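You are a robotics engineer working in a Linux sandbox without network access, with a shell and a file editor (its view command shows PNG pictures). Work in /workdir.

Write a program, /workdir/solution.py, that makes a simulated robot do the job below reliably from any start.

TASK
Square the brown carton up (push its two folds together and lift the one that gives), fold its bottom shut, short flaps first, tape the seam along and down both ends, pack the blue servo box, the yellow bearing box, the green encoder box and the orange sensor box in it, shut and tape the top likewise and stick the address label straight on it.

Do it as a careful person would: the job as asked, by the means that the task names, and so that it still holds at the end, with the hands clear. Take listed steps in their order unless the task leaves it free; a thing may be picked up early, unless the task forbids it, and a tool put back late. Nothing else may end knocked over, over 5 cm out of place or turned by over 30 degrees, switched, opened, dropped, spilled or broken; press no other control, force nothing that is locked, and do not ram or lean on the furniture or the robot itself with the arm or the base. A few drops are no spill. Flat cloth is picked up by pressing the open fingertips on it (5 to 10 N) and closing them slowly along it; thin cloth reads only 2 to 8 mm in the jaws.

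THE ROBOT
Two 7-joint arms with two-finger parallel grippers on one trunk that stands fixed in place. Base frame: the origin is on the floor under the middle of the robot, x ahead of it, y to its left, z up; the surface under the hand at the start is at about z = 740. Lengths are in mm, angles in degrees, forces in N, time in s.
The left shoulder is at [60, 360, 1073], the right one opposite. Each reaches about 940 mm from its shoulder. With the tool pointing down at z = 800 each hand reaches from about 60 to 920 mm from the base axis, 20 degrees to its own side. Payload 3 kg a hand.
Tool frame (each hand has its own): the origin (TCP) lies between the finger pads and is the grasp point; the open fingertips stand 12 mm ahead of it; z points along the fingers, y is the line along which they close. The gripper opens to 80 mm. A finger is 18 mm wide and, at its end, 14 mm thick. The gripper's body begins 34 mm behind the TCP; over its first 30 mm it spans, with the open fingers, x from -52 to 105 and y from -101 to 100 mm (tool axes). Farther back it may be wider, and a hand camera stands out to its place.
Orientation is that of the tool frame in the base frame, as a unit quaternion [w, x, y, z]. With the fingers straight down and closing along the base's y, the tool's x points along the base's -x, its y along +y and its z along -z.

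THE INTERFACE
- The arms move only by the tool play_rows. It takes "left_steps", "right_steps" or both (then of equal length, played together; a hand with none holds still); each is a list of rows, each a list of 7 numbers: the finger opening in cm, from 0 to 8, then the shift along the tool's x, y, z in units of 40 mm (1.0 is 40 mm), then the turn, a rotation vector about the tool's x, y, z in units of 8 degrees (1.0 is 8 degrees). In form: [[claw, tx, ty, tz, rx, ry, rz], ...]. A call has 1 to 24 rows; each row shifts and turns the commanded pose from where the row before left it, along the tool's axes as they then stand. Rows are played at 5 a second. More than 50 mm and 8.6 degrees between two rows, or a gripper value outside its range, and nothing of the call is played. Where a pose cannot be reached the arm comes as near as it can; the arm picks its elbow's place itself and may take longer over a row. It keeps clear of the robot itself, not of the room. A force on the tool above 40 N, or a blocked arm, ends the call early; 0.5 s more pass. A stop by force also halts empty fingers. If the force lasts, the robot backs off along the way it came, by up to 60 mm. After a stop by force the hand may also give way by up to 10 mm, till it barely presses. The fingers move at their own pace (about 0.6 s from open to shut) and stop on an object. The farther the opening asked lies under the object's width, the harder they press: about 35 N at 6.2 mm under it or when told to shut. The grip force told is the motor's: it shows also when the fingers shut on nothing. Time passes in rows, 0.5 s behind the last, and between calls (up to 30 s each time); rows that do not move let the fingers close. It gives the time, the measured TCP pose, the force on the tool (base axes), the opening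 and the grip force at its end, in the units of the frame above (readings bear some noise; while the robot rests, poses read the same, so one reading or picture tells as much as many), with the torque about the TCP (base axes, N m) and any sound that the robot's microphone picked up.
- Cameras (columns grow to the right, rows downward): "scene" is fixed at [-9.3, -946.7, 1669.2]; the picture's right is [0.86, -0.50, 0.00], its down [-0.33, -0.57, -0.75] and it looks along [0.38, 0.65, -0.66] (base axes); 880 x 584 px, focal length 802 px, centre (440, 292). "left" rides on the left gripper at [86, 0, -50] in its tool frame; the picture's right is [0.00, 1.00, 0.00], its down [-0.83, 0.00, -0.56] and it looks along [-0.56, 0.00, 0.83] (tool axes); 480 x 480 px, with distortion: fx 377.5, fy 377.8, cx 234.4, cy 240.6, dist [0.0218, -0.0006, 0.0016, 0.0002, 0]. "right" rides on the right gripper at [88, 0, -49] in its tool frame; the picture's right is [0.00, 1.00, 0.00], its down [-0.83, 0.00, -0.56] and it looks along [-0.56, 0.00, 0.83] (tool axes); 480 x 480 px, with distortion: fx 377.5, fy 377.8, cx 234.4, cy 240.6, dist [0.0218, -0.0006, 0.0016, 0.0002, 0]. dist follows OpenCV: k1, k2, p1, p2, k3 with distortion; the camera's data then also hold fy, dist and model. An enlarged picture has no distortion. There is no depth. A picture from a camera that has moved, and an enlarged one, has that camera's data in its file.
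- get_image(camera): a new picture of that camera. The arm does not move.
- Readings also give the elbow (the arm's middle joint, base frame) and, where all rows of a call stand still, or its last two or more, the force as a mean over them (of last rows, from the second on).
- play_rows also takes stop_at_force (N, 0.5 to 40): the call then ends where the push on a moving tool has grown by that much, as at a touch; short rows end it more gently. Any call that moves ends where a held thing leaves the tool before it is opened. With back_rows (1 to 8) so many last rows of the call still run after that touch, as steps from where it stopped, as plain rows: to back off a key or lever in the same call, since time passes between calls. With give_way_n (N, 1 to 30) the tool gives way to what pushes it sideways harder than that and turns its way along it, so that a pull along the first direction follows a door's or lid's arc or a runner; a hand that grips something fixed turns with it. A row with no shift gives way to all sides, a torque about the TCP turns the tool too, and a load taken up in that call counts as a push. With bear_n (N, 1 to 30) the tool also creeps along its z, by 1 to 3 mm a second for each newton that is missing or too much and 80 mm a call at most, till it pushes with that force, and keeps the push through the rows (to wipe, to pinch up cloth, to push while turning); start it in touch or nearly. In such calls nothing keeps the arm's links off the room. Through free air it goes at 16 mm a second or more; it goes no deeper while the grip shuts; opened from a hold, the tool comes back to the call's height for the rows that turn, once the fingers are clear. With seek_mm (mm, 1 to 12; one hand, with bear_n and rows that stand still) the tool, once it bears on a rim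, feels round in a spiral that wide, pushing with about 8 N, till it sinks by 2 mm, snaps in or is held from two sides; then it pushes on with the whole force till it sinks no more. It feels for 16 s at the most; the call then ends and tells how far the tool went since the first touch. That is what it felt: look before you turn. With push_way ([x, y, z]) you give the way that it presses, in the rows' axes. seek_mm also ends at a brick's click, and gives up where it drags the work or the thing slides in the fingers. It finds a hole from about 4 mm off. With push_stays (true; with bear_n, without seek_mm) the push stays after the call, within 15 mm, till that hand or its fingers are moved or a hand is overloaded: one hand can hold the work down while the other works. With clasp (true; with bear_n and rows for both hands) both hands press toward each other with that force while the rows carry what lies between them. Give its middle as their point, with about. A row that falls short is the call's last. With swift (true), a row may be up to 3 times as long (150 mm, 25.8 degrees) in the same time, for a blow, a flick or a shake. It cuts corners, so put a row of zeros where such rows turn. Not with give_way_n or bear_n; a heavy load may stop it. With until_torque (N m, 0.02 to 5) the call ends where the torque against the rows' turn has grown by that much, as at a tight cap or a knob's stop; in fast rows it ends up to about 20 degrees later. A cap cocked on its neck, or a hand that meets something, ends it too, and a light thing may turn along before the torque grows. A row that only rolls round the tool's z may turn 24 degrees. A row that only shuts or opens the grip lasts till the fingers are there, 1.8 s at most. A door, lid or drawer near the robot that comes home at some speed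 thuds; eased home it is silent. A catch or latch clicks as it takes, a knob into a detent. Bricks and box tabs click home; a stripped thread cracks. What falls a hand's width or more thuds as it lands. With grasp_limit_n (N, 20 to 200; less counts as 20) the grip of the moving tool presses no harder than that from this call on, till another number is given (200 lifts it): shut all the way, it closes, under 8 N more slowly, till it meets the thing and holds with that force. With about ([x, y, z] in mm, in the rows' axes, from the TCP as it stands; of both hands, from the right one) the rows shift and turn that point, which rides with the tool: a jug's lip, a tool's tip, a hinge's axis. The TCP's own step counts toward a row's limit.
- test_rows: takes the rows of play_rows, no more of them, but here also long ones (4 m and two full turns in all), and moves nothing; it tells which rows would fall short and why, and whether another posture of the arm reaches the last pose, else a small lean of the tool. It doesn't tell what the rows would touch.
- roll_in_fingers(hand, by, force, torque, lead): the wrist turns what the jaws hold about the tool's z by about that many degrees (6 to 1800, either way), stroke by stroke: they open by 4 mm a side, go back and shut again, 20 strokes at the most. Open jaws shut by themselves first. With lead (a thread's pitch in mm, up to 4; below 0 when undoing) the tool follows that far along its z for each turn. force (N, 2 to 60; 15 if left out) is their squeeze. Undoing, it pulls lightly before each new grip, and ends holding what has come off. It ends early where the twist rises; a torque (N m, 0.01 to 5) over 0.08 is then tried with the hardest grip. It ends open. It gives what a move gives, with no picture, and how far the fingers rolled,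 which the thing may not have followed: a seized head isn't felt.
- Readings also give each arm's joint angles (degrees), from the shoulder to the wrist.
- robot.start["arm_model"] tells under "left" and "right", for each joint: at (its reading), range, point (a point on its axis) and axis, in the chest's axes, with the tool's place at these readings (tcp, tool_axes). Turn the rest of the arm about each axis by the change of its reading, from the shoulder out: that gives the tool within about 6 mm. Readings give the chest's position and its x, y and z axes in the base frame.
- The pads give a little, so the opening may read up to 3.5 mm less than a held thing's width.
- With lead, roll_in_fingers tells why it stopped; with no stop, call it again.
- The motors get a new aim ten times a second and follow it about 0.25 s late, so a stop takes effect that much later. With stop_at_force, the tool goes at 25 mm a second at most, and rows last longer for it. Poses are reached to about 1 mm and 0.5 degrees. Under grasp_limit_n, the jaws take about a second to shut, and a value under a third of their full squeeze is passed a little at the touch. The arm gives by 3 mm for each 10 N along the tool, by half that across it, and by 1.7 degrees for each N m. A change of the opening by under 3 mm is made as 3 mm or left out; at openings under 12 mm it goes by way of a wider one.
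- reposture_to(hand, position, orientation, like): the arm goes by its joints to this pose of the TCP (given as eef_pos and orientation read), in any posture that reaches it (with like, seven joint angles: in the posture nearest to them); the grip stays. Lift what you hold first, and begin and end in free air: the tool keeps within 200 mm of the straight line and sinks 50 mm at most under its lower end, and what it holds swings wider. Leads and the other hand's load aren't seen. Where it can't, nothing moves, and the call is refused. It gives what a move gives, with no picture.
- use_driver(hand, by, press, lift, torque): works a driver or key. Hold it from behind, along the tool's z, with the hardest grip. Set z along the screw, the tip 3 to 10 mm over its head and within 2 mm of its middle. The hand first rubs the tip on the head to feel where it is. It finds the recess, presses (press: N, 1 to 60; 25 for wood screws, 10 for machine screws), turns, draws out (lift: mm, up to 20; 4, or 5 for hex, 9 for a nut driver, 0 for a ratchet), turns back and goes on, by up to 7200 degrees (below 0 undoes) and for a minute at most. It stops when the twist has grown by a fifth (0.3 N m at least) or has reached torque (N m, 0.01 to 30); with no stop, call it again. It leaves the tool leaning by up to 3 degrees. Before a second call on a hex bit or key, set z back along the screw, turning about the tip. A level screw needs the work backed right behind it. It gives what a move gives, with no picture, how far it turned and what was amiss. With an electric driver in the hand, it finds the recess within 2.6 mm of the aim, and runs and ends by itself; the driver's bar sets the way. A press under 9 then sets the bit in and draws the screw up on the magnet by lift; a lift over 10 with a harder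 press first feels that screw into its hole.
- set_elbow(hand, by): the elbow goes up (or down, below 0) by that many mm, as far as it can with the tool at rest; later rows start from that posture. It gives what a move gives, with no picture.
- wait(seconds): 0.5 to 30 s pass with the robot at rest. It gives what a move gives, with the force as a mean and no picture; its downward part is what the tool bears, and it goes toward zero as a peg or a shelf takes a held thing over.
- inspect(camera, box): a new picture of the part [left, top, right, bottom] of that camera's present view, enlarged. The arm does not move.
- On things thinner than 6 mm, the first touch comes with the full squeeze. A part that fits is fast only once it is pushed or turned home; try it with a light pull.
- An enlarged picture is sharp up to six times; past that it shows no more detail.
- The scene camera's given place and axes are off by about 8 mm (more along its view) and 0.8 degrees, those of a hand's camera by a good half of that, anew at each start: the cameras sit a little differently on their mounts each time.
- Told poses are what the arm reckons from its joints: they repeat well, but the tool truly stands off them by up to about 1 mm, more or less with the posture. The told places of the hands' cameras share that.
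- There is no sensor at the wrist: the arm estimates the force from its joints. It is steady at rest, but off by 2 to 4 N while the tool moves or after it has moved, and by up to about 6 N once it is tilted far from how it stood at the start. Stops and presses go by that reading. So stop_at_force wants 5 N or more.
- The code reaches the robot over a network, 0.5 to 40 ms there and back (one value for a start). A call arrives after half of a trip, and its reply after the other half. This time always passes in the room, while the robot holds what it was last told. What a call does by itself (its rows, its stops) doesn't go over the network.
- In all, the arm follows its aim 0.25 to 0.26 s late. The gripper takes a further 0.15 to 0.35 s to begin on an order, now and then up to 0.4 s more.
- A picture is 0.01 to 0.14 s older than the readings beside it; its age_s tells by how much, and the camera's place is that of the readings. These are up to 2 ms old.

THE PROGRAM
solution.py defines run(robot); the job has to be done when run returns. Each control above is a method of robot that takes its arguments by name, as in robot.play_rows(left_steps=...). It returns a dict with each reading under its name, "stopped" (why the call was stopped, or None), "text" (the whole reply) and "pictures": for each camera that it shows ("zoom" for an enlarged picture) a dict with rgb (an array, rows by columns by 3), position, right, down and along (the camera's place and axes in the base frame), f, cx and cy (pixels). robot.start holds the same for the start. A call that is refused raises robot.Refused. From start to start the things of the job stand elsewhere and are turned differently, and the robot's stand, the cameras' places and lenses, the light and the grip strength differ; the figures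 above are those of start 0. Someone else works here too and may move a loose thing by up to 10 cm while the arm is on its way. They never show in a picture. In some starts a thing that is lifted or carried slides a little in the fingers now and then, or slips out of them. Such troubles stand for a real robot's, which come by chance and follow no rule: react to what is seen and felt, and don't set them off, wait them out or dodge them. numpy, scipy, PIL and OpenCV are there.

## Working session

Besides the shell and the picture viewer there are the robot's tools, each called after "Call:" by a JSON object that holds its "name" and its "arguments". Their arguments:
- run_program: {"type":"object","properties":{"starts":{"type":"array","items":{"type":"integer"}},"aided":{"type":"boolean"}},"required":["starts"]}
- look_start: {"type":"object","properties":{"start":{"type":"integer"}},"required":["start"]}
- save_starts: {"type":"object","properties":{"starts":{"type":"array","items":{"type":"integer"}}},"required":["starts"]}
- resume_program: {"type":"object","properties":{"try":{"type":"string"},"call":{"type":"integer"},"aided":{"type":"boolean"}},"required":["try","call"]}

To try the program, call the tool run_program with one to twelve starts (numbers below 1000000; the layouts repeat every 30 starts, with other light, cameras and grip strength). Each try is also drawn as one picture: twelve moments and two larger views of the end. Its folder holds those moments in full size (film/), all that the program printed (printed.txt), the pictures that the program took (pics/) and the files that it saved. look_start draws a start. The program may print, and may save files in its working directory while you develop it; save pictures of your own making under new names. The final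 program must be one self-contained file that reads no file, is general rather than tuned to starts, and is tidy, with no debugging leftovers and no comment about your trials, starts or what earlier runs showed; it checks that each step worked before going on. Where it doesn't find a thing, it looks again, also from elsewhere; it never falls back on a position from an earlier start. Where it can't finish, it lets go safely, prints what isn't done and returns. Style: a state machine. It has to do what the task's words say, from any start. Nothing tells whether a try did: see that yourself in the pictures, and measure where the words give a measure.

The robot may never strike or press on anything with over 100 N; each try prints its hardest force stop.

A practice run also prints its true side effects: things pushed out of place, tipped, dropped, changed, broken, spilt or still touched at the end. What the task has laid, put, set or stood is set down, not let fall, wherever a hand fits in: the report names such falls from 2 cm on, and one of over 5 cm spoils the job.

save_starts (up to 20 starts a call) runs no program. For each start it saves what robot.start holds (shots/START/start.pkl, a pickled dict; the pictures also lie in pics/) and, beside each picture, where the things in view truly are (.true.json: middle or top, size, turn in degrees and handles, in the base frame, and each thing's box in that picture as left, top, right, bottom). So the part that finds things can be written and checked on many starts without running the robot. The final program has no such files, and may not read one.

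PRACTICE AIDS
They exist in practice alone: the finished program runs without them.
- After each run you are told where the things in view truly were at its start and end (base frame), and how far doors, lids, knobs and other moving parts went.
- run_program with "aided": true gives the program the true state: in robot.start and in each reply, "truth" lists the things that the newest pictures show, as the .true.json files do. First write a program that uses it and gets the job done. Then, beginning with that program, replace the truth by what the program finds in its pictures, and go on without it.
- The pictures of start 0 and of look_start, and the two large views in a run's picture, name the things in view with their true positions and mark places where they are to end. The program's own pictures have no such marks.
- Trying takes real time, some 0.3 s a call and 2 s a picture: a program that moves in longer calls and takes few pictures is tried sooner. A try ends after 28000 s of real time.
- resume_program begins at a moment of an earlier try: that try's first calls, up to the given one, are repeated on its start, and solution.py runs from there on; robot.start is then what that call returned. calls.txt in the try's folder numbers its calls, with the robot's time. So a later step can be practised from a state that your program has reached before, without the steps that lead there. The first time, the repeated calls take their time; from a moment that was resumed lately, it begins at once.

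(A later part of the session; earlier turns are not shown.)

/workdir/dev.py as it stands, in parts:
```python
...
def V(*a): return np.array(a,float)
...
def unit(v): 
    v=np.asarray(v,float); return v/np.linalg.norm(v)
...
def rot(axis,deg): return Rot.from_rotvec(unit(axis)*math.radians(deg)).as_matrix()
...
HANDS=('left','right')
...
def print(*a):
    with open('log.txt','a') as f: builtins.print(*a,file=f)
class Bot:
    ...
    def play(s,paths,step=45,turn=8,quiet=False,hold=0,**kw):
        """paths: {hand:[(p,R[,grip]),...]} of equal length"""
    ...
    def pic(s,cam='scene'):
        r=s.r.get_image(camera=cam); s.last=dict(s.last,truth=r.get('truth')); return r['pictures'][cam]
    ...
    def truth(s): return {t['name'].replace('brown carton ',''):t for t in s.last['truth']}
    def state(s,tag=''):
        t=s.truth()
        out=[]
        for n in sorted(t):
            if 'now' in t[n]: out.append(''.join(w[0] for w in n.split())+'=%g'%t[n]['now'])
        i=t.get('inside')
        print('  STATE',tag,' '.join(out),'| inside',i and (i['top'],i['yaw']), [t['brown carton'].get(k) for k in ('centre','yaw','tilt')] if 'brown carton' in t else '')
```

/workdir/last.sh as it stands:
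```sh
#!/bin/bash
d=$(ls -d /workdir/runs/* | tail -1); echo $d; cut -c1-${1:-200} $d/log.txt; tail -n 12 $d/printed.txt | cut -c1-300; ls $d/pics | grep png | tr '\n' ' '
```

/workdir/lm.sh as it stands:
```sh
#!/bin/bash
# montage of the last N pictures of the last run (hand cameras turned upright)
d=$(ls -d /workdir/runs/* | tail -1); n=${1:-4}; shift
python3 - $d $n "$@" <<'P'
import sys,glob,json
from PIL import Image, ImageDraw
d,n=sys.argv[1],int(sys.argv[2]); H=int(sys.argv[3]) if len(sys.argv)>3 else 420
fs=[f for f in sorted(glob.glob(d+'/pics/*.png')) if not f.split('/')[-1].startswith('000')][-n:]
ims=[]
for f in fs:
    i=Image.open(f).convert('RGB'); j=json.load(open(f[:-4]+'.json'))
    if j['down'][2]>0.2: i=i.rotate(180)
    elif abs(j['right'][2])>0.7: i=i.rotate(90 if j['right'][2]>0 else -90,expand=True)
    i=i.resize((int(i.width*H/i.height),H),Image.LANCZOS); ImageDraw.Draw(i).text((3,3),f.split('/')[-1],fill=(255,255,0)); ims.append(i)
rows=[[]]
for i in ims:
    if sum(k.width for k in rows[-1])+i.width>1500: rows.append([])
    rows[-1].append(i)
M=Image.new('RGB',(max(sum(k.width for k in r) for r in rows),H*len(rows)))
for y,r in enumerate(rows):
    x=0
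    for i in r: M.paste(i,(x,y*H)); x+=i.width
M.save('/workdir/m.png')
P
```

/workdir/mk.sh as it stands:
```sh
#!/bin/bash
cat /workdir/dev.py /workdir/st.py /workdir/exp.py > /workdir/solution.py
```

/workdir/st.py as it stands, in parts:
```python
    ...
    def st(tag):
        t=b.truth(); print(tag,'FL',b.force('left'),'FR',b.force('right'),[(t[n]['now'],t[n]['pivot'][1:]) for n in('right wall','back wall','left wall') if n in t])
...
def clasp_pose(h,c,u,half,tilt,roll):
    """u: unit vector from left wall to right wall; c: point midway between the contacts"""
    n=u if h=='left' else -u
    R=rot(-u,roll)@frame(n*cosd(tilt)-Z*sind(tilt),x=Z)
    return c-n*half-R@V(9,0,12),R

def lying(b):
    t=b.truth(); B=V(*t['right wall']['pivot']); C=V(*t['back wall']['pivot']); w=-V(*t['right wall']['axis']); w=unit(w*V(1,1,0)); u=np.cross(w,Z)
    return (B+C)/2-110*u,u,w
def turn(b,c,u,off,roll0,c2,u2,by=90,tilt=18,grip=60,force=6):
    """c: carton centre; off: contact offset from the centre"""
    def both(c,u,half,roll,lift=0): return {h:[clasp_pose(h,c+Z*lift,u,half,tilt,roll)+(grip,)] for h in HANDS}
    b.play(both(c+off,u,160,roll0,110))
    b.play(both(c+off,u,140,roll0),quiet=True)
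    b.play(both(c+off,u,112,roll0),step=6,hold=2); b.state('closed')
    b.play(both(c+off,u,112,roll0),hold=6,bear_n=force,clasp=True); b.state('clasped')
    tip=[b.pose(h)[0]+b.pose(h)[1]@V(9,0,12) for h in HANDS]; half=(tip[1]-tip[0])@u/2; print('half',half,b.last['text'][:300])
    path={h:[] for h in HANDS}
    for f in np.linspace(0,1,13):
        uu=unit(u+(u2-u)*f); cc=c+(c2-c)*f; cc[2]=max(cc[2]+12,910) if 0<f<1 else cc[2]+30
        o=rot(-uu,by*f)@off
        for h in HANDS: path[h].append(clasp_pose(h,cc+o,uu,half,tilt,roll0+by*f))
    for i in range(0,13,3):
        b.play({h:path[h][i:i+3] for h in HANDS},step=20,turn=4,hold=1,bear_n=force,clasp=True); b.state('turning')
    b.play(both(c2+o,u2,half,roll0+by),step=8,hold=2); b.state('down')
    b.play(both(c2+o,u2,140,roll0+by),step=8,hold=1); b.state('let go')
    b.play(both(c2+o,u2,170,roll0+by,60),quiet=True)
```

```bash
cd /workdir; ./last.sh 220 | tail -n +7; tail -3 $(ls -d runs/* | tail -1)/calls.txt; cp $(ls -d runs/* | tail -1)/film.png f.png
```

```text
97 FL [ 1.5  1.8 -1. ] FR [1.2 0.3 1.5] [(101.5, [-369.0, 743.0]), (78.5, [-337.0, 900.0]), (101.5, [-117.0, 900.0])]
28.0 r [ 429.6 -253.1  865.3] err [ 0.1 -1.3  3.3] 0.2 F [ 0.9 -3.9 13.8] op 60.0 q [ 15  11  17 142 -48  67 -24]
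over FL [2.2 0.4 0.8] FR [ 0.9 -3.9 13.8] [(135.0, [-362.0, 743.0]), (45.0, [-249.0, 856.0]), (135.0, [-29.0, 856.0])]
back FL [1.4 0.4 0.6] FR [ 2.8  0.5 -0.6] [(92.4, [-362.0, 743.0]), (87.6, [-355.0, 903.0]), (92.4, [-135.0, 904.0])]
released FL [1.8 0.2 0.5] FR [ 1.8  1.  -0.2] [(91.9, [-362.0, 743.0]), (88.1, [-356.0, 903.0])]
[ 429.6 -249.1  823. ] [ 0. -1.  0.] [ 1.  0. -0.]
46.9 l [424.3 -75.  938.4] err [ 0.6 -0.  -0.2] 0.2 F [ 2.2 -0.8  0.9] op 60.0 q [-80 -20 121 141 133  64  13]
46.9 r [ 438.2 -423.1  938.4] err [ 0.5 -0.6  0.1] 0.4 F [-1.3 -1.3  0.1] op 60.0 q [-11  12 -25 138  57  94   2]
50.0 l [ 426.2 -122.9  828.4] err [ 0.8  2.2 -0.9] 0.2 F [0.7 1.9 0.7] op 60.0 q [-89 -43 136 131 148  74  12]
50.0 r [ 436.3 -375.1  828.4] err [-0.  -1.8  0.3] 0.2 F [-1.3 -6.1  0.9] op 60.0 q [ -9  28 -19 138  67  87 -10]
  STATE closed bbf=0 btf=0 bw=88.9 ftf=0.1 lbf=-0 ltf=-0 rbf=0 rtf=0 rw=91.1 | inside None [[430.0, -251.0, 742.0], -88.0, 0]
51.9 l [ 426.2 -122.9  828.4] err [ 1.1  2.5 -0.9] 0.2 F [0.9 3.4 0.6] op 60.0 q [-89 -43 136 131 148  74  12]
51.9 r [ 436.3 -375.1  828.4] err [ 0.2 -1.5  0.4] 0.2 F [-0.7 -7.2  0.5] op 60.0 q [ -9  28 -19 138  67  87 -10]
  STATE clasped bbf=0 btf=0 bw=88.9 ftf=0.1 lbf=-0 ltf=-0 rbf=0 rtf=0 rw=91.1 | inside None [[430.0, -250.0, 742.0], -88.0, 0]
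half 113.9814687851646 clock: 51.9
left_eef_pos: [427.3, -120.4, 827.5]
left_orientation: [-0.298, -0.504, 0.626, -0.516]
left_wrist_force: [0.9, 3.4, 0.6]
left_mean force: [0.35, 3.79, 0.9]
left_wrist_torque: [-0.09, 0.16, -0.21]
left_opening: 60.0
left_gripper_force: 0.0
left_joint angles: [-89.1, -42.8, 135.7, 131.2, 1
54.1 l [ 431.7 -115.2  914.8] err [ 0.1 -4.6  0.3] 0.6 F [-0.1 -0.6  1.8] op 60.0 q [-86 -30 128 133 132  68  33]
54.1 r [ 440.3 -371.4  914.8] err [-0.3  3.6 -0.2] 0.4 F [-1.5 -3.2  1.1] op 60.0 q [ -7  13 -21 141  60  89  16]
  STATE turning bbf=0 btf=0 bw=97.2 ftf=1 lbf=-0 ltf=-0 rbf=0 rtf=0 rw=82.8 | inside None [[429.0, -226.0, 744.0], -87.0, 1]
56.0 l [ 439.7 -106.6  913.3] err [ 1.7 -3.7  2.7] 1.3 F [0.2 5.3 7.6] op 59.6 q [-92 -30 130 131 124  74  55]
56.0 r [ 445.7 -362.9  913.3] err [0.2 3.  1.3] 0.9 F [-1.9 -9.8  5.5] op 59.8 q [ -5  16 -20 137  58  92  39]
  STATE turning bbf=0 btf=0 bw=94.2 ftf=1 lbf=-0 ltf=1.5 rbf=0 rtf=0 rw=85.8 | inside None [[428.0, -225.0, 742.0], -87.0, 1]
58.1 l [447.  -98.1 911.3] err [-0.1  0.1 -1.7] 0.5 F [3.  4.  5.1] op 59.8 q [-100  -34  133  128  117   86   77]
58.1 r [ 450.5 -354.5  911.3] err [-0.1  0.1 -1.4] 0.3 F [-0.5 -7.4  3.4] op 59.9 q [ -4  22 -20 132  55  98  60]
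  STATE turning bbf=0 btf=0 bw=91.4 ftf=1 lbf=-0 ltf=3.2 rbf=0 rtf=0 rw=88.6 | inside None [[428.0, -225.0, 742.0], -87.0, 0]
60.1 l [453.5 -89.6 909.1] err [ 0.2  0.2 -0.4] 0.3 F [1.6 5.4 5.5] op 59.6 q [-107  -38  136  124  115   95   97]
60.1 r [ 454.3 -346.   909.1] err [-0.   0.2  1.1] 0.2 F [-0.9 -7.6  5.8] op 59.6 q [ -4  26 -20 127  55 105  80]
  STATE turning bbf=0 btf=0 bw=87.9 ftf=1 lbf=-0 ltf=2.2 rbf=0 rtf=0 rw=92.1 | inside None [[427.0, -225.0, 742.0], -87.0, 0]
61.2 l [455.4 -86.8 900.3] err [-0.8 -0.7 -0.4] 0.3 F [1.5 5.1 4.8] op 59.6 q [-109  -40  137  123  115   98  104]
61.2 r [ 455.4 -343.2  900.3] err [ 0.3 -0.3 -0.2] 0.2 F [-1.9 -9.4  7.7] op 59.4 q [ -4  30 -20 125  56 107  87]
  STATE turning bbf=0 btf=0 bw=86.8 ftf=1 lbf=-0 ltf=1.8 rbf=0 rtf=0 rw=93.3 | inside None [[425.0, -225.0, 742.0], -87.0, 0]
62.9 l [455.4 -86.8 870.3] err [-0.1 -0.1  3. ] 0.7 F [ 0.4  6.4 12.4] op 60.7 q [-111  -44  139  122  117  101  101]
62.9 r [ 455.4 -343.2  870.3] err [ 0.1 -0.4  0.6] 0.1 F [ -1.3 -11.    9.7] op 59.2 q [ -4  34 -19 124  56 106  84]
  STATE down bbf=0 btf=0 bw=86.1 ftf=0.9 lbf=-0 ltf=1.6 rbf=0 rtf=0 rw=93.9 | inside None [[425.0, -225.0, 742.0], -87.0, 0]
64.5 l [455.4 -60.8 870.3] err [-0.3 -1.8 -0.7] 0.5 F [ 2.2 -1.5  0.6] op 60.0 q [-112  -44  138  124  115  103  100]
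64.5 r [ 455.4 -369.2  870.3] err [-1.   2.7 -1. ] 0.2 F [-1.5 -1.8  1.7] op 60.0 q [ -6  35 -20 122  54 108  83]
  STATE let go bbf=0 btf=0 bw=88.2 ftf=0.9 lbf=-0 ltf=1.4 rbf=0 rtf=0 rw=91.8 | inside None [[425.0, -225.0, 742.0], -87.0, 0]
brown carton {'centre': [425.0, -225.0, 742.0], 'size': [220.0, 101.0, 4.0], 'yaw': -87.0, 'tilt': 0, 'foot_top_z': [740.0, 743.0]}
right wall {'centre': [430.0, -334.0, 824.0], 'axis': [-1.0, -0.05, 0.0], 'pivot': [431.0, -335.0, 743.0], 'now': 91.8}
left top flap {'centre': [507.0, -107.0, 824.0], 'handles': [[539.0, -106.0, 824.0]], 'axis': [0.0, -0.03, -1.0], 'pivot': [466.0, -108.0, 824.0], 'now': 1.4}
right top flap {'centre': [518.0, -330.0, 824.0], 'handles': [[550.0, -328.0, 824.0]], 'axis': [0.0, 0.03, 1.0], 'pivot': [477.0, -332.0, 824.0], 'now': 0.0}
right bottom flap {'centre': [343.0, -338.0, 824.0], 'handles': [[311.0, -341.0, 798.0]], 'axis': [0.0, -0.03, -1.0], 'pivot': [384.0, -336.0, 824.0], 'now': 0.0}
back wall {'centre': [425.0, -220.0, 905.0], 'axis': [-1.0, -0.05, 0.0], 'pivot': [430.0, -329.0, 903.0], 'now': 88.2}
left bottom flap {'centre': [332.0, -115.0, 824.0], 'handles': [[300.0, -116.0, 849.0]], 'axis': [0.0, 0.03, 1.0], 'pivot': [373.0, -113.0, 824.0], 'now': -0.0}
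back top flap {'centre': [516.0, -215.0, 905.0], 'handles': [[548.0, -213.0, 905.0]], 'axis': [-0.05, 1.0, 0.0], 'pivot': [475.0, -217.0, 905.0], 'now': 0.0}
back bottom flap {'centre': [334.0, -224.0, 905.0], 'handles': [[303.0, -261.0, 905.0]], 'axis': [0.05, -1.0, 0.0], 'pivot': [374.0, -222.0, 905.0], 'now': 0.0}
front top flap {'centre': [516.0, -220.0, 742.0], 'handles': [[549.0, -219.0, 743.0]], 'axis': [0.05, -1.0, 0.0], 'pivot': [476.0, -222.0, 742.0], 'now': 0.9}
000_left.png 000_right.png 000_scene.png 008_scene.png 025_scene.png 043_scene.png 32 64.5 s play_rows
33 65.4 s play_rows
34 65.4 s get_image
```

View /workdir/f.png

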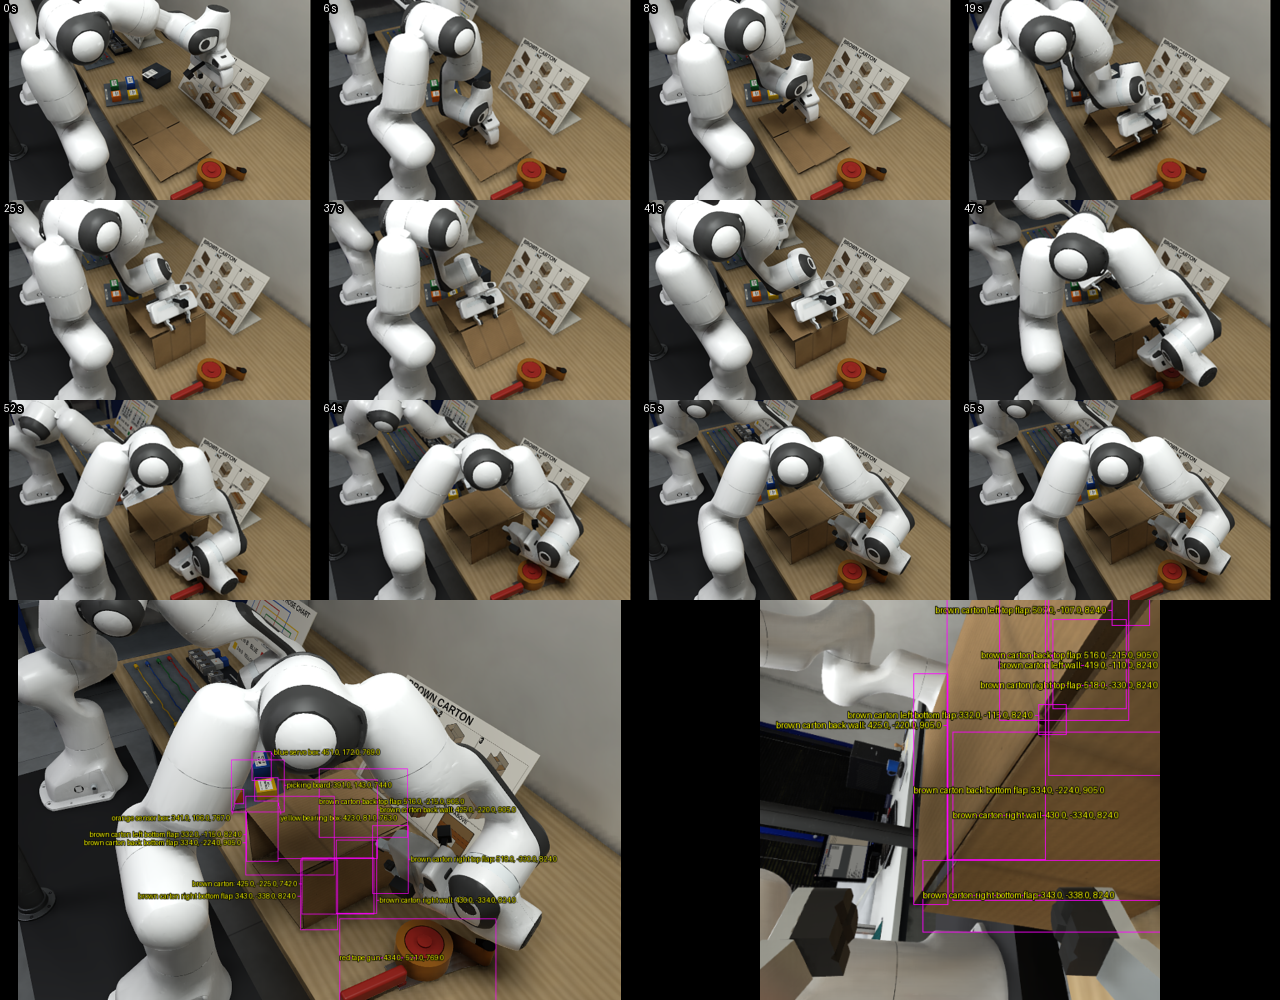

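```bash
cd /workdir; grep -n "" runs/019_start0/calls.txt | sed -n 18,28p | tr '\n' ';'; cat > exp.py <<'E'
def run(robot):
    b=Bot(robot); u=unit(V(.035,-1,0))
    def both(d,sq=0): return {h:[(b.cmd[h][0]+d+(u if h=='left' else -u)*sq,None)] for h in HANDS}
    b.play(both(0*Z,3.5),hold=2); b.state('closed')
    for i in range(4):
        b.play(both(Z*8),step=4,hold=2); b.state('lift')
    b.play(both(Z*50),step=10,hold=2); b.state('lift')
    b.pic('right'); b.pic('left')
E
./mk.sh
```

```text
18:18 39.9 s play_rows;19:19 40.6 s play_rows;20:20 40.6 s get_image;21:21 43.8 s play_rows;22:22 46.9 s play_rows;23:23 48.0 s play_rows;24:24 50.0 s play_rows;25:25 51.9 s play_rows;26:26 54.1 s play_rows;27:27 56.0 s play_rows;28:28 58.1 s play_rows;
```

Call:
{"name": "resume_program", "arguments": {"try": "runs/019_start0", "call": 24, "aided": true}}

```text
start 0: the program ran to its end; ended at 58 s after 8 calls; force stops 0; side effects: sp carton right is still touched; sp carton left is still touched; picture: runs/020_start0/film.png
truly, at the start (base frame, mm): blue servo box middle [451.0, 172.0, 769.0], turned -107.0 degrees; brown carton inside top [358.0, -162.0, 823.0], turned -86.0 degrees; yellow bearing box middle [423.0, 81.0, 763.0], turned -107.0 degrees; green encoder box middle [368.0, 197.0, 766.0], turned -107.0 degrees; orange sensor box middle [341.0, 106.0, 767.0], turned -107.0 degrees; address label middle [556.0, 138.0, 815.0], turned -76.0 degrees; label feeder middle [600.0, 149.0, 777.0], turned -76.0 degrees; picking board middle [391.0, 143.0, 744.0], turned -107.0 degrees; brown carton back top flap middle [506.0, -312.0, 751.0], turned to 0.0 degrees (shut 90.0, open 0.0); brown carton right top flap middle [504.0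, -342.0, 745.0], turned to -0.0 degrees (shut 90.0, open 0.0); brown carton back wall middle [415.0, -318.0, 751.0], turned to 178.0 degrees (shut 90.0, open 0.0); brown carton right wall middle [417.0, -349.0, 745.0], turned to 2.0 degrees (shut 90.0, open 0.0); carton leaflet middle [782.0, -169.0, 873.0], turned -86.0 degrees; red tape gun middle [435.0, -515.0, 769.0], turned -2.0 degrees; brown carton front top flap middle [494.0, -152.0, 742.0], turned to 0.0 degrees (shut 90.0, open 0.0); brown carton left top flap middle [488.0, -122.0, 748.0], turned to 0.0 degrees (shut 90.0, open 0.0)
truly, at the end (base frame, mm): brown carton middle [431.0, -250.0, 823.0], turned -88.0 degrees; green encoder box middle [368.0, 197.0, 766.0], turned -107.0 degrees; orange sensor box middle [341.0, 106.0, 767.0], turned -107.0 degrees; brown carton right wall middle [434.0, -361.0, 905.0], turned to 90.5 degrees (shut 90.0, open 0.0); brown carton left wall middle [427.0, -137.0, 904.0], turned to 90.5 degrees (shut 90.0, open 0.0); brown carton right top flap middle [522.0, -358.0, 905.0], turned to 0.0 degrees (shut 90.0, open 0.0); brown carton left top flap middle [514.0, -134.0, 904.0], turned to -0.0 degrees (shut 90.0, open 0.0); brown carton left bottom flap middle [340.0, -140.0, 904.0], turned to -0.0 degrees (shut 90.0, open 0.0); brown carton right bottom flap middle [347.0, -364.0, 905.0], turned to 0.0 degrees (shut 90.0, open 0.0); brown carton back wall middle [431.0, -248.0, 986.0], turned to 89.5 degrees (shut 90.0, open 0.0); brown carton back top flap middle [522.0, -245.0, 986.0], turned to 0.0 degrees (shut 90.0, open 0.0); brown carton back bottom flap middle [339.0, -251.0, 987.0], turned to 0.0 degrees (shut 90.0, open 0.0); brown carton front bottom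 flap middle [339.0, -253.0, 823.0], turned to 0.1 degrees (shut 90.0, open 0.0); red tape gun middle [434.0, -521.0, 769.0], turned -4.0 degrees; picking board middle [391.0, 143.0, 744.0], turned -107.0 degrees; carton leaflet middle [782.0, -169.0, 873.0], turned -86.0 degrees
truly, parts that move: brown carton back top flap turns from 90 (shut) to 0 (open) degrees: 0 at the start, 0 to 0 on the way, 0 at the end; brown carton right top flap turns from 90 (shut) to 0 (open) degrees: -0 at the start, -0 to -0 on the way, 0 at the end; brown carton back wall turns from 90 (shut) to 0 (open) degrees: 178 at the start, 45 to 178 on the way, 89.5 at the end; brown carton right wall turns from 90 (shut) to 0 (open) degrees: 2 at the start, 2 to 135 on the way, 90.5 at the end; brown carton front top flap turns from 90 (shut) to 0 (open) degrees: 0 at the start, 0 to 0.1 on the way, 0.1 at the end; brown carton left top flap turns from 90 (shut) to 0 (open) degrees: 0 at the start, 0 to 0 on the way, -0 at the end; brown carton left wall turns from 90 (shut) to 0 (open) degrees: 2 at the start, 2 to 135 on the way, 90.5 at the end; brown carton back bottom flap turns from 90 (shut) to 0 (open) degrees: 0 at the start, 0 to 0 on the way, 0 at the end
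```

```bash
cd /workdir; ./last.sh 220; ./lm.sh 2 480
```

```text
/workdir/runs/020_start0
51.1 l [ 427.2 -124.5  827.6] err [ 0.7  3.6 -0.1] 0.2 F [-1.3  9.5  2.5] op 60.0 q [-89 -43 136 131 148  74  12]
51.1 r [ 436.3 -373.7  828.5] err [ 0.2 -3.4  0. ] 0.3 F [ -0.5 -13.7   2.2] op 60.0 q [ -9  28 -19 138  67  87 -10]
  STATE closed bbf=0 btf=0 bw=88.9 lbf=-0 ltf=-0 lw=91.1 rbf=0 rtf=0 rw=91.1 | inside ([386.0, -252.0, 823.0], -88.0) 
52.5 l [ 427.2 -124.5  835.6] err [ 1.2  4.  -1.4] 0.4 F [-0.1  9.6  0.1] op 60.0 q [-89 -42 135 131 147  73  13]
52.5 r [ 436.3 -373.7  836.5] err [-0.1 -2.9 -0.2] 0.4 F [ -0.3 -11.1   0.7] op 60.0 q [ -9  26 -19 139  67  87  -9]
  STATE lift bbf=0 btf=0 bw=89 lbf=-0 ltf=-0 lw=91 rbf=0 rtf=0 rw=91 | inside ([386.0, -252.0, 831.0], -88.0) 
53.8 l [ 427.2 -124.5  843.6] err [ 1.2  3.9 -1.2] 0.4 F [ 0.1 10.6 -0.1] op 60.0 q [-88 -41 134 132 147  72  13]
53.8 r [ 436.3 -373.7  844.5] err [ 0.5 -2.5 -0.6] 0.3 F [ -0.4 -11.4  -0.5] op 60.0 q [ -9  25 -19 140  66  87  -8]
  STATE lift bbf=0 btf=0 bw=89.2 lbf=-0 ltf=-0 lw=90.8 rbf=0 rtf=0 rw=90.8 | inside ([387.0, -251.0, 839.0], -88.0) 
55.1 l [ 427.2 -124.5  851.6] err [ 0.6  4.  -1.3] 0.4 F [-0.1 10.4  0.8] op 60.0 q [-87 -39 133 132 146  72  13]
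55.1 r [ 436.3 -373.7  852.5] err [ 0.  -2.8  0. ] 0.4 F [  0.6 -11.9  -0.4] op 60.0 q [ -9  23 -20 140  66  87  -7]
  STATE lift bbf=0 btf=0 bw=89.5 lbf=-0 ltf=-0 lw=90.5 rbf=0 rtf=0 rw=90.5 | inside ([386.0, -251.0, 847.0], -88.0) 
56.5 l [ 427.2 -124.5  859.6] err [ 0.7  4.2 -0.9] 0.4 F [-0.5  8.7 -0.9] op 60.0 q [-87 -38 132 133 145  71  14]
56.5 r [ 436.3 -373.7  860.5] err [ 0.5 -3.   0.1] 0.3 F [  0.3 -12.   -0.4] op 60.0 q [ -9  22 -20 141  65  87  -6]
  STATE lift bbf=0 btf=0 bw=89.8 lbf=-0 ltf=-0 lw=90.2 rbf=0 rtf=0 rw=90.2 | inside ([386.0, -251.0, 855.0], -88.0) 
58.4 l [ 427.2 -124.5  909.6] err [ 0.8  3.8 -1.3] 0.4 F [ 0.9  8.9 -0.2] op 60.0 q [-83 -30 128 134 140  65  15]
58.4 r [ 436.3 -373.7  910.5] err [ 0.2 -3.  -0.7] 0.4 F [ -0.1 -12.    0.5] op 60.0 q [ -9  13 -21 143  63  88   0]
  STATE lift bbf=0 btf=0 bw=89.5 ftf=0.1 lbf=-0 ltf=-0 lw=90.5 rbf=0 rtf=0 rw=90.5 | inside ([386.0, -251.0, 905.0], -88.0) 
041_right.png 042_left.png 
```

View /workdir/m.png

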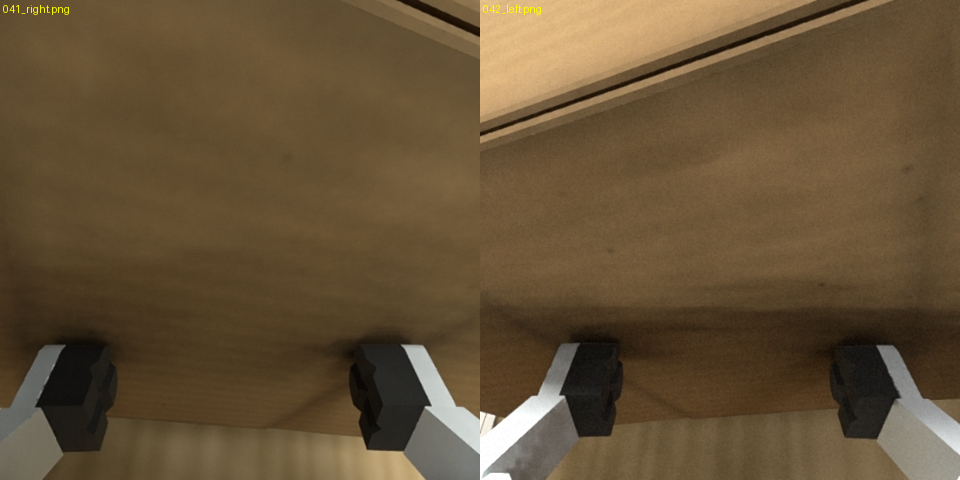

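```bash
cd /workdir
python3 - <<'E'
s=open('/workdir/st.py').read()
i=s.index('def turn(')
s=s[:i]+'''def turn(b,c,u,off,roll0,c2,u2,by=90,tilt=18,grip=60,half=109.5):
    """c: carton centre; off: contact offset from the centre"""
    def both(c,u,half,roll,lift=0): return {h:[clasp_pose(h,c+Z*lift,u,half,tilt,roll)+(grip,)] for h in HANDS}
    b.play(both(c+off,u,150,roll0,110),quiet=True)
    b.play(both(c+off,u,130,roll0),quiet=True)
    b.play(both(c+off,u,half,roll0),step=6,hold=2); b.state('closed')
    path={h:[] for h in HANDS}
    for f in np.linspace(0,1,13):
        uu=unit(u+(u2-u)*f); cc=c+(c2-c)*f
        o=rot(-uu,by*f)@off
        cc[2]=max(cc[2]+12,910) if 0<f<1 else cc[2]+30
        for h in HANDS: path[h].append(clasp_pose(h,cc+o,uu,half,tilt,roll0+by*f))
    b.play(path,step=10,turn=3,hold=1); b.state('turned')
    b.play(both(c2+o,u2,half,roll0+by),step=8,hold=2); b.state('down')
    b.play(both(c2+o,u2,130,roll0+by),step=6,hold=1); b.state('let go')
    b.play(both(c2+o,u2,160,roll0+by,80),quiet=True)
'''
open('/workdir/st.py','w').write(s)
E
cat > exp.py <<'E'
def run(robot):
    b=Bot(robot)
    b.pic()
    c,u,w=lying(b); print(c,u,w)
    turn(b,c,u,Z*25,-25,V(450,-215,872),-Y)
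    b.pic()
    for k,v in b.truth().items():
        if 'flap' in k or 'wall' in k or 'carton' in k or 'inside' in k: print(k,{a:x for a,x in v.items() if a not in('name','box','moves','shut_open')})
E
./mk.sh
```

```text
(no output)
```

Call:
{"name": "resume_program", "arguments": {"try": "runs/019_start0", "call": 21, "aided": true}}

```text
start 0: the program ran to its end; ended at 61 s after 10 calls; force stops 3, the hardest at 51 N; side effects: sp carton back top is still touched; sp carton right top is still touched; picture: runs/021_start0/film.png
truly, at the start (base frame, mm): blue servo box middle [451.0, 172.0, 769.0], turned -107.0 degrees; brown carton inside top [358.0, -162.0, 823.0], turned -86.0 degrees; yellow bearing box middle [423.0, 81.0, 763.0], turned -107.0 degrees; green encoder box middle [368.0, 197.0, 766.0], turned -107.0 degrees; orange sensor box middle [341.0, 106.0, 767.0], turned -107.0 degrees; address label middle [556.0, 138.0, 815.0], turned -76.0 degrees; label feeder middle [600.0, 149.0, 777.0], turned -76.0 degrees; picking board middle [391.0, 143.0, 744.0], turned -107.0 degrees; brown carton back top flap middle [506.0, -312.0, 751.0], turned to 0.0 degrees (shut 90.0, open 0.0); brown carton right top flap middle [504.0, -342.0, 745.0], turned to -0.0 degrees (shut 90.0, open 0.0); brown carton back wall middle [415.0, -318.0, 751.0], turned to 178.0 degrees (shut 90.0, open 0.0); brown carton right wall middle [417.0, -349.0, 745.0], turned to 2.0 degrees (shut 90.0, open 0.0); carton leaflet middle [782.0, -169.0, 873.0], turned -86.0 degrees; red tape gun middle [435.0, -515.0, 769.0], turned -2.0 degrees; brown carton front top flap middle [494.0, -152.0, 742.0], turned to 0.0 degrees (shut 90.0, open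 0.0); brown carton left top flap middle [488.0, -122.0, 748.0], turned to 0.0 degrees (shut 90.0, open 0.0)
truly, at the end (base frame, mm): brown carton middle [408.0, -263.0, 742.0], turned -101.0 degrees; blue servo box middle [451.0, 172.0, 769.0], turned -107.0 degrees; yellow bearing box middle [423.0, 81.0, 763.0], turned -107.0 degrees; green encoder box middle [368.0, 197.0, 766.0], turned -107.0 degrees; orange sensor box middle [341.0, 106.0, 767.0], turned -107.0 degrees; address label middle [556.0, 138.0, 815.0], turned -76.0 degrees; brown carton back top flap middle [493.0, -306.0, 899.0], turned to 6.3 degrees (shut 90.0, open 0.0); brown carton right top flap middle [470.0, -402.0, 822.0], turned to 0.3 degrees (shut 90.0, open 0.0); brown carton back wall middle [403.0, -288.0, 903.0], turned to 99.2 degrees (shut 90.0, open 0.0); brown carton right wall middle [384.0, -385.0, 822.0], turned to 80.8 degrees (shut 90.0, open 0.0); brown carton left top flap middle [513.0, -183.0, 823.0], turned to 0.0 degrees (shut 90.0, open 0.0); brown carton back bottom flap middle [314.0, -270.0, 903.0], turned to 0.0 degrees (shut 90.0, open 0.0); brown carton left bottom flap middle [342.0, -149.0, 823.0], turned to -0.0 degrees (shut 90.0, open 0.0); brown carton right bottom flap middle [298.0, -368.0, 822.0], turned to 0.0 degrees (shut 90.0, open 0.0); red tape gun middle [435.0, -515.0, 769.0], turned -2.0 degrees; brown carton front top flap middle [498.0, -281.0, 743.0], turned to 1.3 degrees (shut 90.0, open 0.0)
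truly, parts that move: brown carton back top flap turns from 90 (shut) to 0 (open) degrees: 0 at the start, 0 to 11.4 on the way, 6.3 at the end; brown carton right top flap turns from 90 (shut) to 0 (open) degrees: -0 at the start, -0 to 1.1 on the way, 0.3 at the end; brown carton back wall turns from 90 (shut) to 0 (open) degrees: 178 at the start, 45 to 178 on the way, 99.2 at the end; brown carton right wall turns from 90 (shut) to 0 (open) degrees: 2 at the start, 2 to 135 on the way, 80.8 at the end; brown carton front top flap turns from 90 (shut) to 0 (open) degrees: 0 at the start, 0 to 4.8 on the way, 1.3 at the end; brown carton left top flap turns from 90 (shut) to 0 (open) degrees: 0 at the start, 0 to 0 on the way, 0 at the end; brown carton left wall turns from 90 (shut) to 0 (open) degrees: 2 at the start, 2 to 135 on the way, 91.8 at the end; brown carton back bottom flap turns from 90 (shut) to 0 (open) degrees: 0 at the start, 0 to 0 on the way, 0 at the end
```

```bash
cd /workdir; ./last.sh 220; tail -3 $(ls -d runs/* | tail -1)/calls.txt; cp $(ls -d runs/* | tail -1)/film.png f.png
```

```text
/workdir/runs/021_start0
[ 429.6 -249.1  823. ] [ 0. -1.  0.] [ 1.  0. -0.]
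50.0 l [ 426.7 -125.4  843.6] err [-1.4  3.6  0.8] 0.6 F [0.  8.9 2.5] op 60.1 q [ -9  49  54 124 133  32 -38]
50.0 r [ 436.6 -372.6  843.6] err [ 0.4 -5.2  0.1] 0.3 F [  0.2 -13.    0.1] op 60.1 q [ -8  25 -21 140  68  88 -14]
  STATE closed bbf=0 btf=0 bw=90.4 ftf=0.1 lbf=-0 ltf=-0 rbf=0 rtf=0 rw=89.6 | inside None [[430.0, -250.0, 742.0], -88.0, 0]
  stopped: stopped in row 10 (right hand): the force on the tool passed its limit at 44 N (the readings are from after the stop); the commanded pose is now the m
57.7 l [470.6 -91.3 899.9] err [-9.3 -9.2 16.7] 25.6 F [ 2.  -0.6  0.9] op 60.0 q [-26  53  68 124  74  27  73]
57.7 r [ 470.6 -338.7  899.9] err [ 3.4 -9.  31. ] 30.4 F [-0.2 -1.9  7.4] op 59.6 q [ -2  19 -21 130  57  97  59]
  STATE turned bbf=0 btf=10 bw=82.9 ftf=2.8 lbf=-0 ltf=-0 rbf=0 rtf=1 rw=97.1 | inside None [[416.0, -266.0, 744.0], -100.0, 3]
  stopped: stopped in row 3 (right hand): the force on the tool passed its limit at 43 N (the readings are from after the stop); the commanded pose is now the me
58.8 l [470.6 -91.3 869.9] err [-8.  -7.6 38.1] 20.3 F [ 1.2 -1.   1.6] op 60.0 q [-25  54  66 123  72  30  78]
58.8 r [ 470.6 -338.7  869.9] err [ 9.2 -6.5 60.1] 26.4 F [-4.5 -1.1  8.1] op 59.2 q [ -2  21 -20 128  57  99  63]
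  STATE down bbf=0 btf=10.3 bw=81.1 ftf=4.8 lbf=-0 ltf=0 rbf=0 rtf=1.1 rw=98.9 | inside None [[413.0, -267.0, 746.0], -100.0, 5]
  stopped: stopped in row 4 (right hand): the force on the tool passed its limit at 51 N (the readings are from after the stop); the commanded pose is now the me
59.9 l [470.6 -70.8 869.9] err [ -6.5 -23.8  31.3] 17.0 F [ 2.7 -2.   0.3] op 60.0 q [-24  54  64 123  71  32  81]
59.9 r [ 470.6 -359.2  869.9] err [12.2 13.6 60.5] 23.8 F [-1.5  0.2  9.6] op 59.2 q [ -2  22 -20 127  57 100  66]
  STATE let go bbf=0 btf=11.4 bw=81.2 ftf=4.8 lbf=-0 ltf=0 rbf=0 rtf=1.1 rw=98.8 | inside None [[413.0, -267.0, 748.0], -100.0, 6]
brown carton {'centre': [408.0, -263.0, 742.0], 'size': [220.0, 101.0, 4.0], 'yaw': -101.0, 'tilt': 0, 'foot_top_z': [740.0, 744.0]}
back top flap {'centre': [493.0, -306.0, 899.0], 'handles': [[524.0, -312.0, 895.0]], 'axis': [0.2, 0.98, 0.0], 'pivot': [453.0, -298.0, 903.0], 'now': 6.3}
right top flap {'centre': [470.0, -402.0, 822.0], 'handles': [[501.0, -408.0, 822.0]], 'axis': [-0.03, -0.16, 0.99], 'pivot': [430.0, -394.0, 822.0], 'now': 0.3}
back wall {'centre': [403.0, -288.0, 903.0], 'axis': [-0.98, 0.2, 0.0], 'pivot': [382.0, -396.0, 901.0], 'now': 99.1}
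right wall {'centre': [384.0, -385.0, 822.0], 'axis': [-0.98, 0.2, 0.0], 'pivot': [387.0, -371.0, 743.0], 'now': 80.9}
left top flap {'centre': [513.0, -183.0, 823.0], 'handles': [[545.0, -189.0, 823.0]], 'axis': [0.03, 0.16, -0.99], 'pivot': [473.0, -175.0, 823.0], 'now': 0.0}
back bottom flap {'centre': [314.0, -270.0, 903.0], 'handles': [[275.0, -299.0, 903.0]], 'axis': [-0.2, -0.98, 0.0], 'pivot': [354.0, -278.0, 903.0], 'now': 0.0}
left bottom flap {'centre': [342.0, -149.0, 823.0], 'handles': [[309.0, -147.0, 848.0]], 'axis': [-0.03, -0.16, 0.99], 'pivot': [382.0, -157.0, 823.0], 'now': -0.0}
right bottom flap {'centre': [298.0, -368.0, 822.0], 'handles': [[267.0, -358.0, 797.0]], 'axis': [0.03, 0.16, -0.99], 'pivot': [338.0, -376.0, 822.0], 'now': 0.0}
front top flap {'centre': [498.0, -281.0, 743.0], 'handles': [[529.0, -287.0, 743.0]], 'axis': [-0.2, -0.98, 0.0], 'pivot': [458.0, -273.0, 742.0], 'now': 1.3}
030_scene.png 042_scene.png 29 59.9 s play_rows
30 61.1 s play_rows
31 61.1 s get_image
```

View /workdir/f.png

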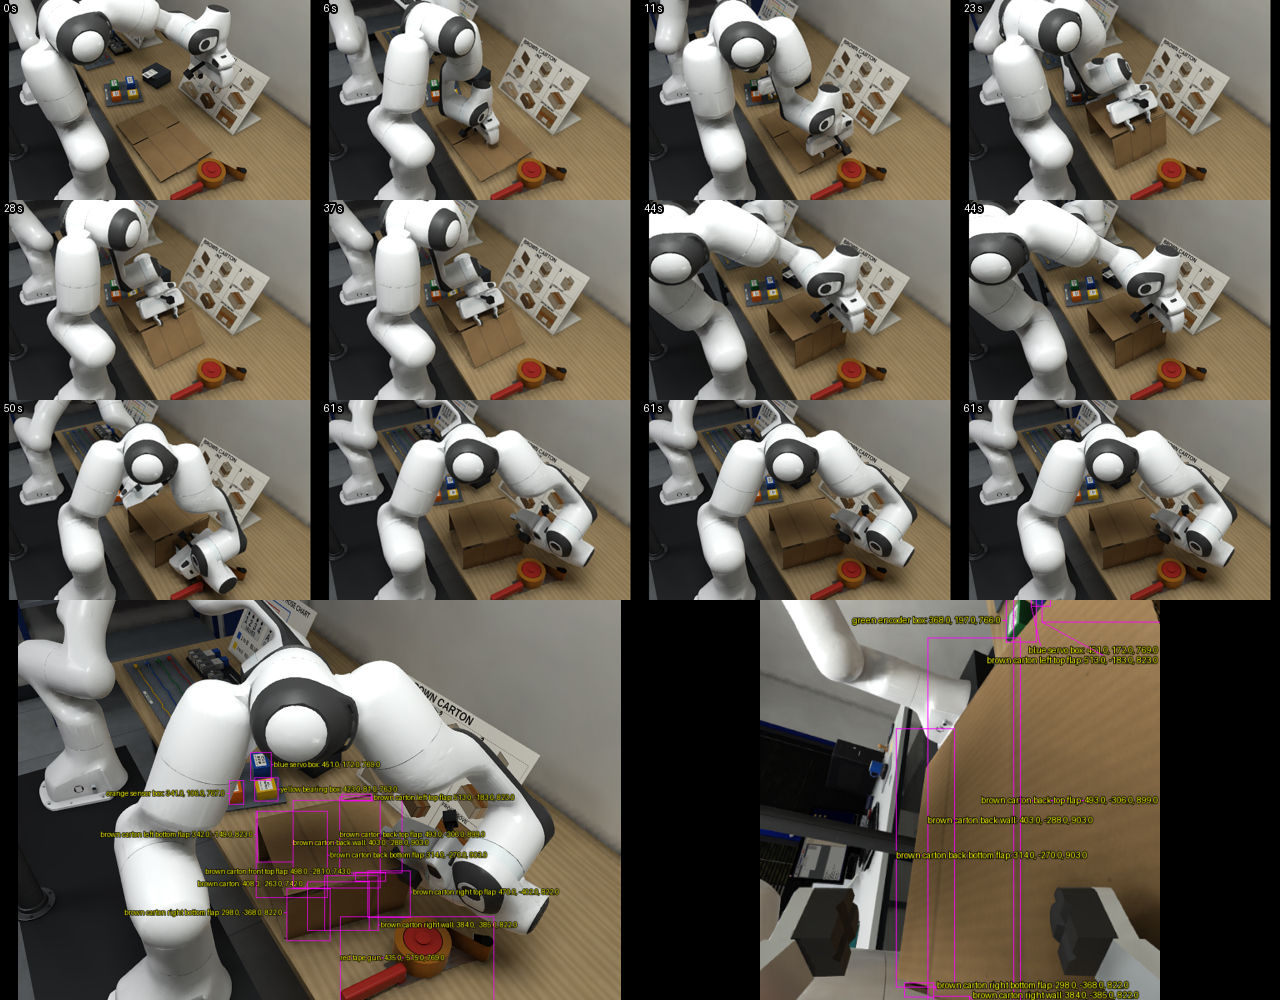

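```bash
cd /workdir; python3 - <<'E'
s=open('/workdir/st.py').read()
s=s.replace("""    b.play(path,step=10,turn=3,hold=1); b.state('turned')
""","""    for i in range(13):
        b.play({h:path[h][i:i+1] for h in HANDS},step=10,turn=3); b.state('turning')
        if i and b.truth()['brown carton']['centre'][2]<750: return
""")
open('/workdir/st.py','w').write(s)
s=open('/workdir/dev.py').read()
s=s.replace("""if 'now' in t[n]: out""","""if 'now' in t[n] and abs(t[n]['now'])>.5: out""")
open('/workdir/dev.py','w').write(s)
E
./mk.sh
```

```text
(no output)
```

Call:
{"name": "resume_program", "arguments": {"try": "runs/019_start0", "call": 21, "aided": true}}

```text
start 0: the program ran to its end; ended at 55 s after 9 calls; force stops 0; side effects: none; picture: runs/022_start0/film.png
truly, at the start (base frame, mm): blue servo box middle [451.0, 172.0, 769.0], turned -107.0 degrees; brown carton inside top [358.0, -162.0, 823.0], turned -86.0 degrees; yellow bearing box middle [423.0, 81.0, 763.0], turned -107.0 degrees; green encoder box middle [368.0, 197.0, 766.0], turned -107.0 degrees; orange sensor box middle [341.0, 106.0, 767.0], turned -107.0 degrees; address label middle [556.0, 138.0, 815.0], turned -76.0 degrees; label feeder middle [600.0, 149.0, 777.0], turned -76.0 degrees; picking board middle [391.0, 143.0, 744.0], turned -107.0 degrees; brown carton back top flap middle [506.0, -312.0, 751.0], turned to 0.0 degrees (shut 90.0, open 0.0); brown carton right top flap middle [504.0, -342.0, 745.0], turned to -0.0 degrees (shut 90.0, open 0.0); brown carton back wall middle [415.0, -318.0, 751.0], turned to 178.0 degrees (shut 90.0, open 0.0); brown carton right wall middle [417.0, -349.0, 745.0], turned to 2.0 degrees (shut 90.0, open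 0.0); carton leaflet middle [782.0, -169.0, 873.0], turned -86.0 degrees; red tape gun middle [435.0, -515.0, 769.0], turned -2.0 degrees; brown carton front top flap middle [494.0, -152.0, 742.0], turned to 0.0 degrees (shut 90.0, open 0.0); brown carton left top flap middle [488.0, -122.0, 748.0], turned to 0.0 degrees (shut 90.0, open 0.0)
truly, at the end (base frame, mm): brown carton middle [422.0, -267.0, 742.0], turned -99.0 degrees; blue servo box middle [451.0, 172.0, 769.0], turned -107.0 degrees; yellow bearing box middle [423.0, 81.0, 763.0], turned -107.0 degrees; green encoder box middle [368.0, 197.0, 766.0], turned -107.0 degrees; orange sensor box middle [341.0, 106.0, 767.0], turned -107.0 degrees; address label middle [556.0, 138.0, 815.0], turned -76.0 degrees; brown carton back wall middle [423.0, -261.0, 905.0], turned to 88.2 degrees (shut 90.0, open 0.0); brown carton left wall middle [439.0, -153.0, 824.0], turned to 91.8 degrees (shut 90.0, open 0.0); brown carton back top flap middle [513.0, -275.0, 905.0], turned to 0.1 degrees (shut 90.0, open 0.0); brown carton right wall middle [406.0, -375.0, 824.0], turned to 91.8 degrees (shut 90.0, open 0.0); brown carton right top flap middle [492.0, -388.0, 824.0], turned to 0.0 degrees (shut 90.0, open 0.0); brown carton left bottom flap middle [353.0, -140.0, 824.0], turned to -0.0 degrees (shut 90.0, open 0.0); brown carton left top flap middle [526.0, -166.0, 824.0], turned to -0.0 degrees (shut 90.0, open 0.0); brown carton back bottom flap middle [333.0, -248.0, 905.0], turned to 0.0 degrees (shut 90.0, open 0.0); brown carton right bottom flap middle [319.0, -361.0, 824.0], turned to 0.0 degrees (shut 90.0, open 0.0); brown carton front top flap middle [512.0, -280.0, 743.0], turned to 1.2 degrees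 (shut 90.0, open 0.0)
truly, parts that move: brown carton back top flap turns from 90 (shut) to 0 (open) degrees: 0 at the start, 0 to 0.1 on the way, 0.1 at the end; brown carton right top flap turns from 90 (shut) to 0 (open) degrees: -0 at the start, -0 to -0 on the way, 0 at the end; brown carton back wall turns from 90 (shut) to 0 (open) degrees: 178 at the start, 75.3 to 178 on the way, 88.2 at the end; brown carton right wall turns from 90 (shut) to 0 (open) degrees: 2 at the start, 2 to 104.7 on the way, 91.8 at the end; brown carton front top flap turns from 90 (shut) to 0 (open) degrees: 0 at the start, 0 to 1.2 on the way, 1.2 at the end; brown carton left top flap turns from 90 (shut) to 0 (open) degrees: 0 at the start, 0 to 0 on the way, -0 at the end; brown carton right bottom flap turns from 90 (shut) to 0 (open) degrees: 0 at the start, 0 to 0 on the way, 0 at the end; brown carton back bottom flap turns from 90 (shut) to 0 (open) degrees: 0 at the start, 0 to 0 on the way, 0 at the end
```

```bash
cd /workdir; ./last.sh 220 | grep -v "{"; tail -3 $(ls -d runs/* | tail -1)/calls.txt
```

```text
/workdir/runs/022_start0
[ 429.6 -249.1  823. ] [ 0. -1.  0.] [ 1.  0. -0.]
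49.8 l [ 426.7 -125.4  843.6] err [-1.1  3.6  0.9] 0.4 F [1.3 8.9 2.9] op 60.2 q [-10  49  54 124 133  32 -38]
49.8 r [ 436.6 -372.6  843.6] err [ 0.3 -5.3  0.3] 0.3 F [  0.1 -12.5   0.4] op 60.1 q [ -8  25 -21 140  68  88 -14]
  STATE closed bw=90.4 lw=89.6 rw=89.6 | inside None [[430.0, -250.0, 742.0], -88.0, 0]
51.0 l [ 426.7 -125.4  873.6] err [-1.7  4.1 -0.6] 0.4 F [0.1 7.7 0.1] op 60.2 q [-12  45  57 126 133  31 -36]
51.0 r [ 436.6 -372.6  873.6] err [ 0.2 -4.8 -0.2] 0.5 F [ -1.2 -12.9   0.6] op 60.1 q [ -8  20 -22 142  66  88 -11]
  STATE turning bw=91.5 lw=88.5 rw=88.5 | inside None [[430.0, -248.0, 771.0], -88.0, 1]
52.7 l [ 431.5 -122.5  930.2] err [-1.2  0.7  0.2] 0.4 F [ 3.   1.9 -0.5] op 60.2 q [-19  42  67 126 128  24 -21]
52.7 r [ 440.6 -369.7  930.2] err [-0.6 -1.5 -0.8] 0.5 F [-2.4 -5.8 -0.1] op 60.2 q [ -6  10 -23 144  62  88   4]
  STATE turning bw=75.3 lw=104.7 rw=104.7 | inside ([385.0, -270.0, 880.0], -90.0) [[416.0, -248.0, 795.0], -90.0, 17]
54.0 l [ 436.2 -119.5  929.4] err [-2.2 -1.1  1.1] 0.7 F [ 0.2 -1.9  1.5] op 60.0 q [-21  47  71 125 121  18 -11]
54.0 r [ 444.4 -366.8  929.4] err [ 0.3  0.4 -0.6] 0.2 F [-1.9 -0.8  0.7] op 60.0 q [ -5  11 -22 142  61  89  12]
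  STATE turning bw=82 ftf=1 lw=98 rw=98 | inside None [[427.0, -265.0, 753.0], -100.0, 6]
55.1 l [ 440.8 -116.6  928.3] err [-2.  -1.1  0.6] 0.4 F [ 1.1 -0.6  1.4] op 60.0 q [-23  52  73 124 113  15   0]
55.1 r [ 448.2 -363.9  928.3] err [ 0.   0.5 -0.1] 0.5 F [-0.9 -1.5 -0.2] op 60.0 q [ -5  12 -22 140  60  90  20]
  STATE turning bw=88.1 ftf=1.2 lw=91.9 rw=91.9 | inside None [[422.0, -267.0, 742.0], -99.0, 0]
030_scene.png 040_scene.png 
28 54.0 s play_rows
29 55.1 s play_rows
30 55.1 s get_image
```

```bash
cd /workdir; cat > exp.py <<'E'
def run(robot):
    b=Bot(robot)
    b.pic()
    c,u,w=lying(b); print(c,u,w)
    turn(b,c,u,Z*42,-15,V(440,-215,872),-Y,tilt=0,half=109.5,grip=60)
    b.pic()
    for k,v in b.truth().items():
        if 'flap' in k or 'wall' in k or 'carton' in k or 'inside' in k: print(k,{a:x for a,x in v.items() if a not in('name','box','moves','shut_open')})
E
./mk.sh
```

```text
(no output)
```

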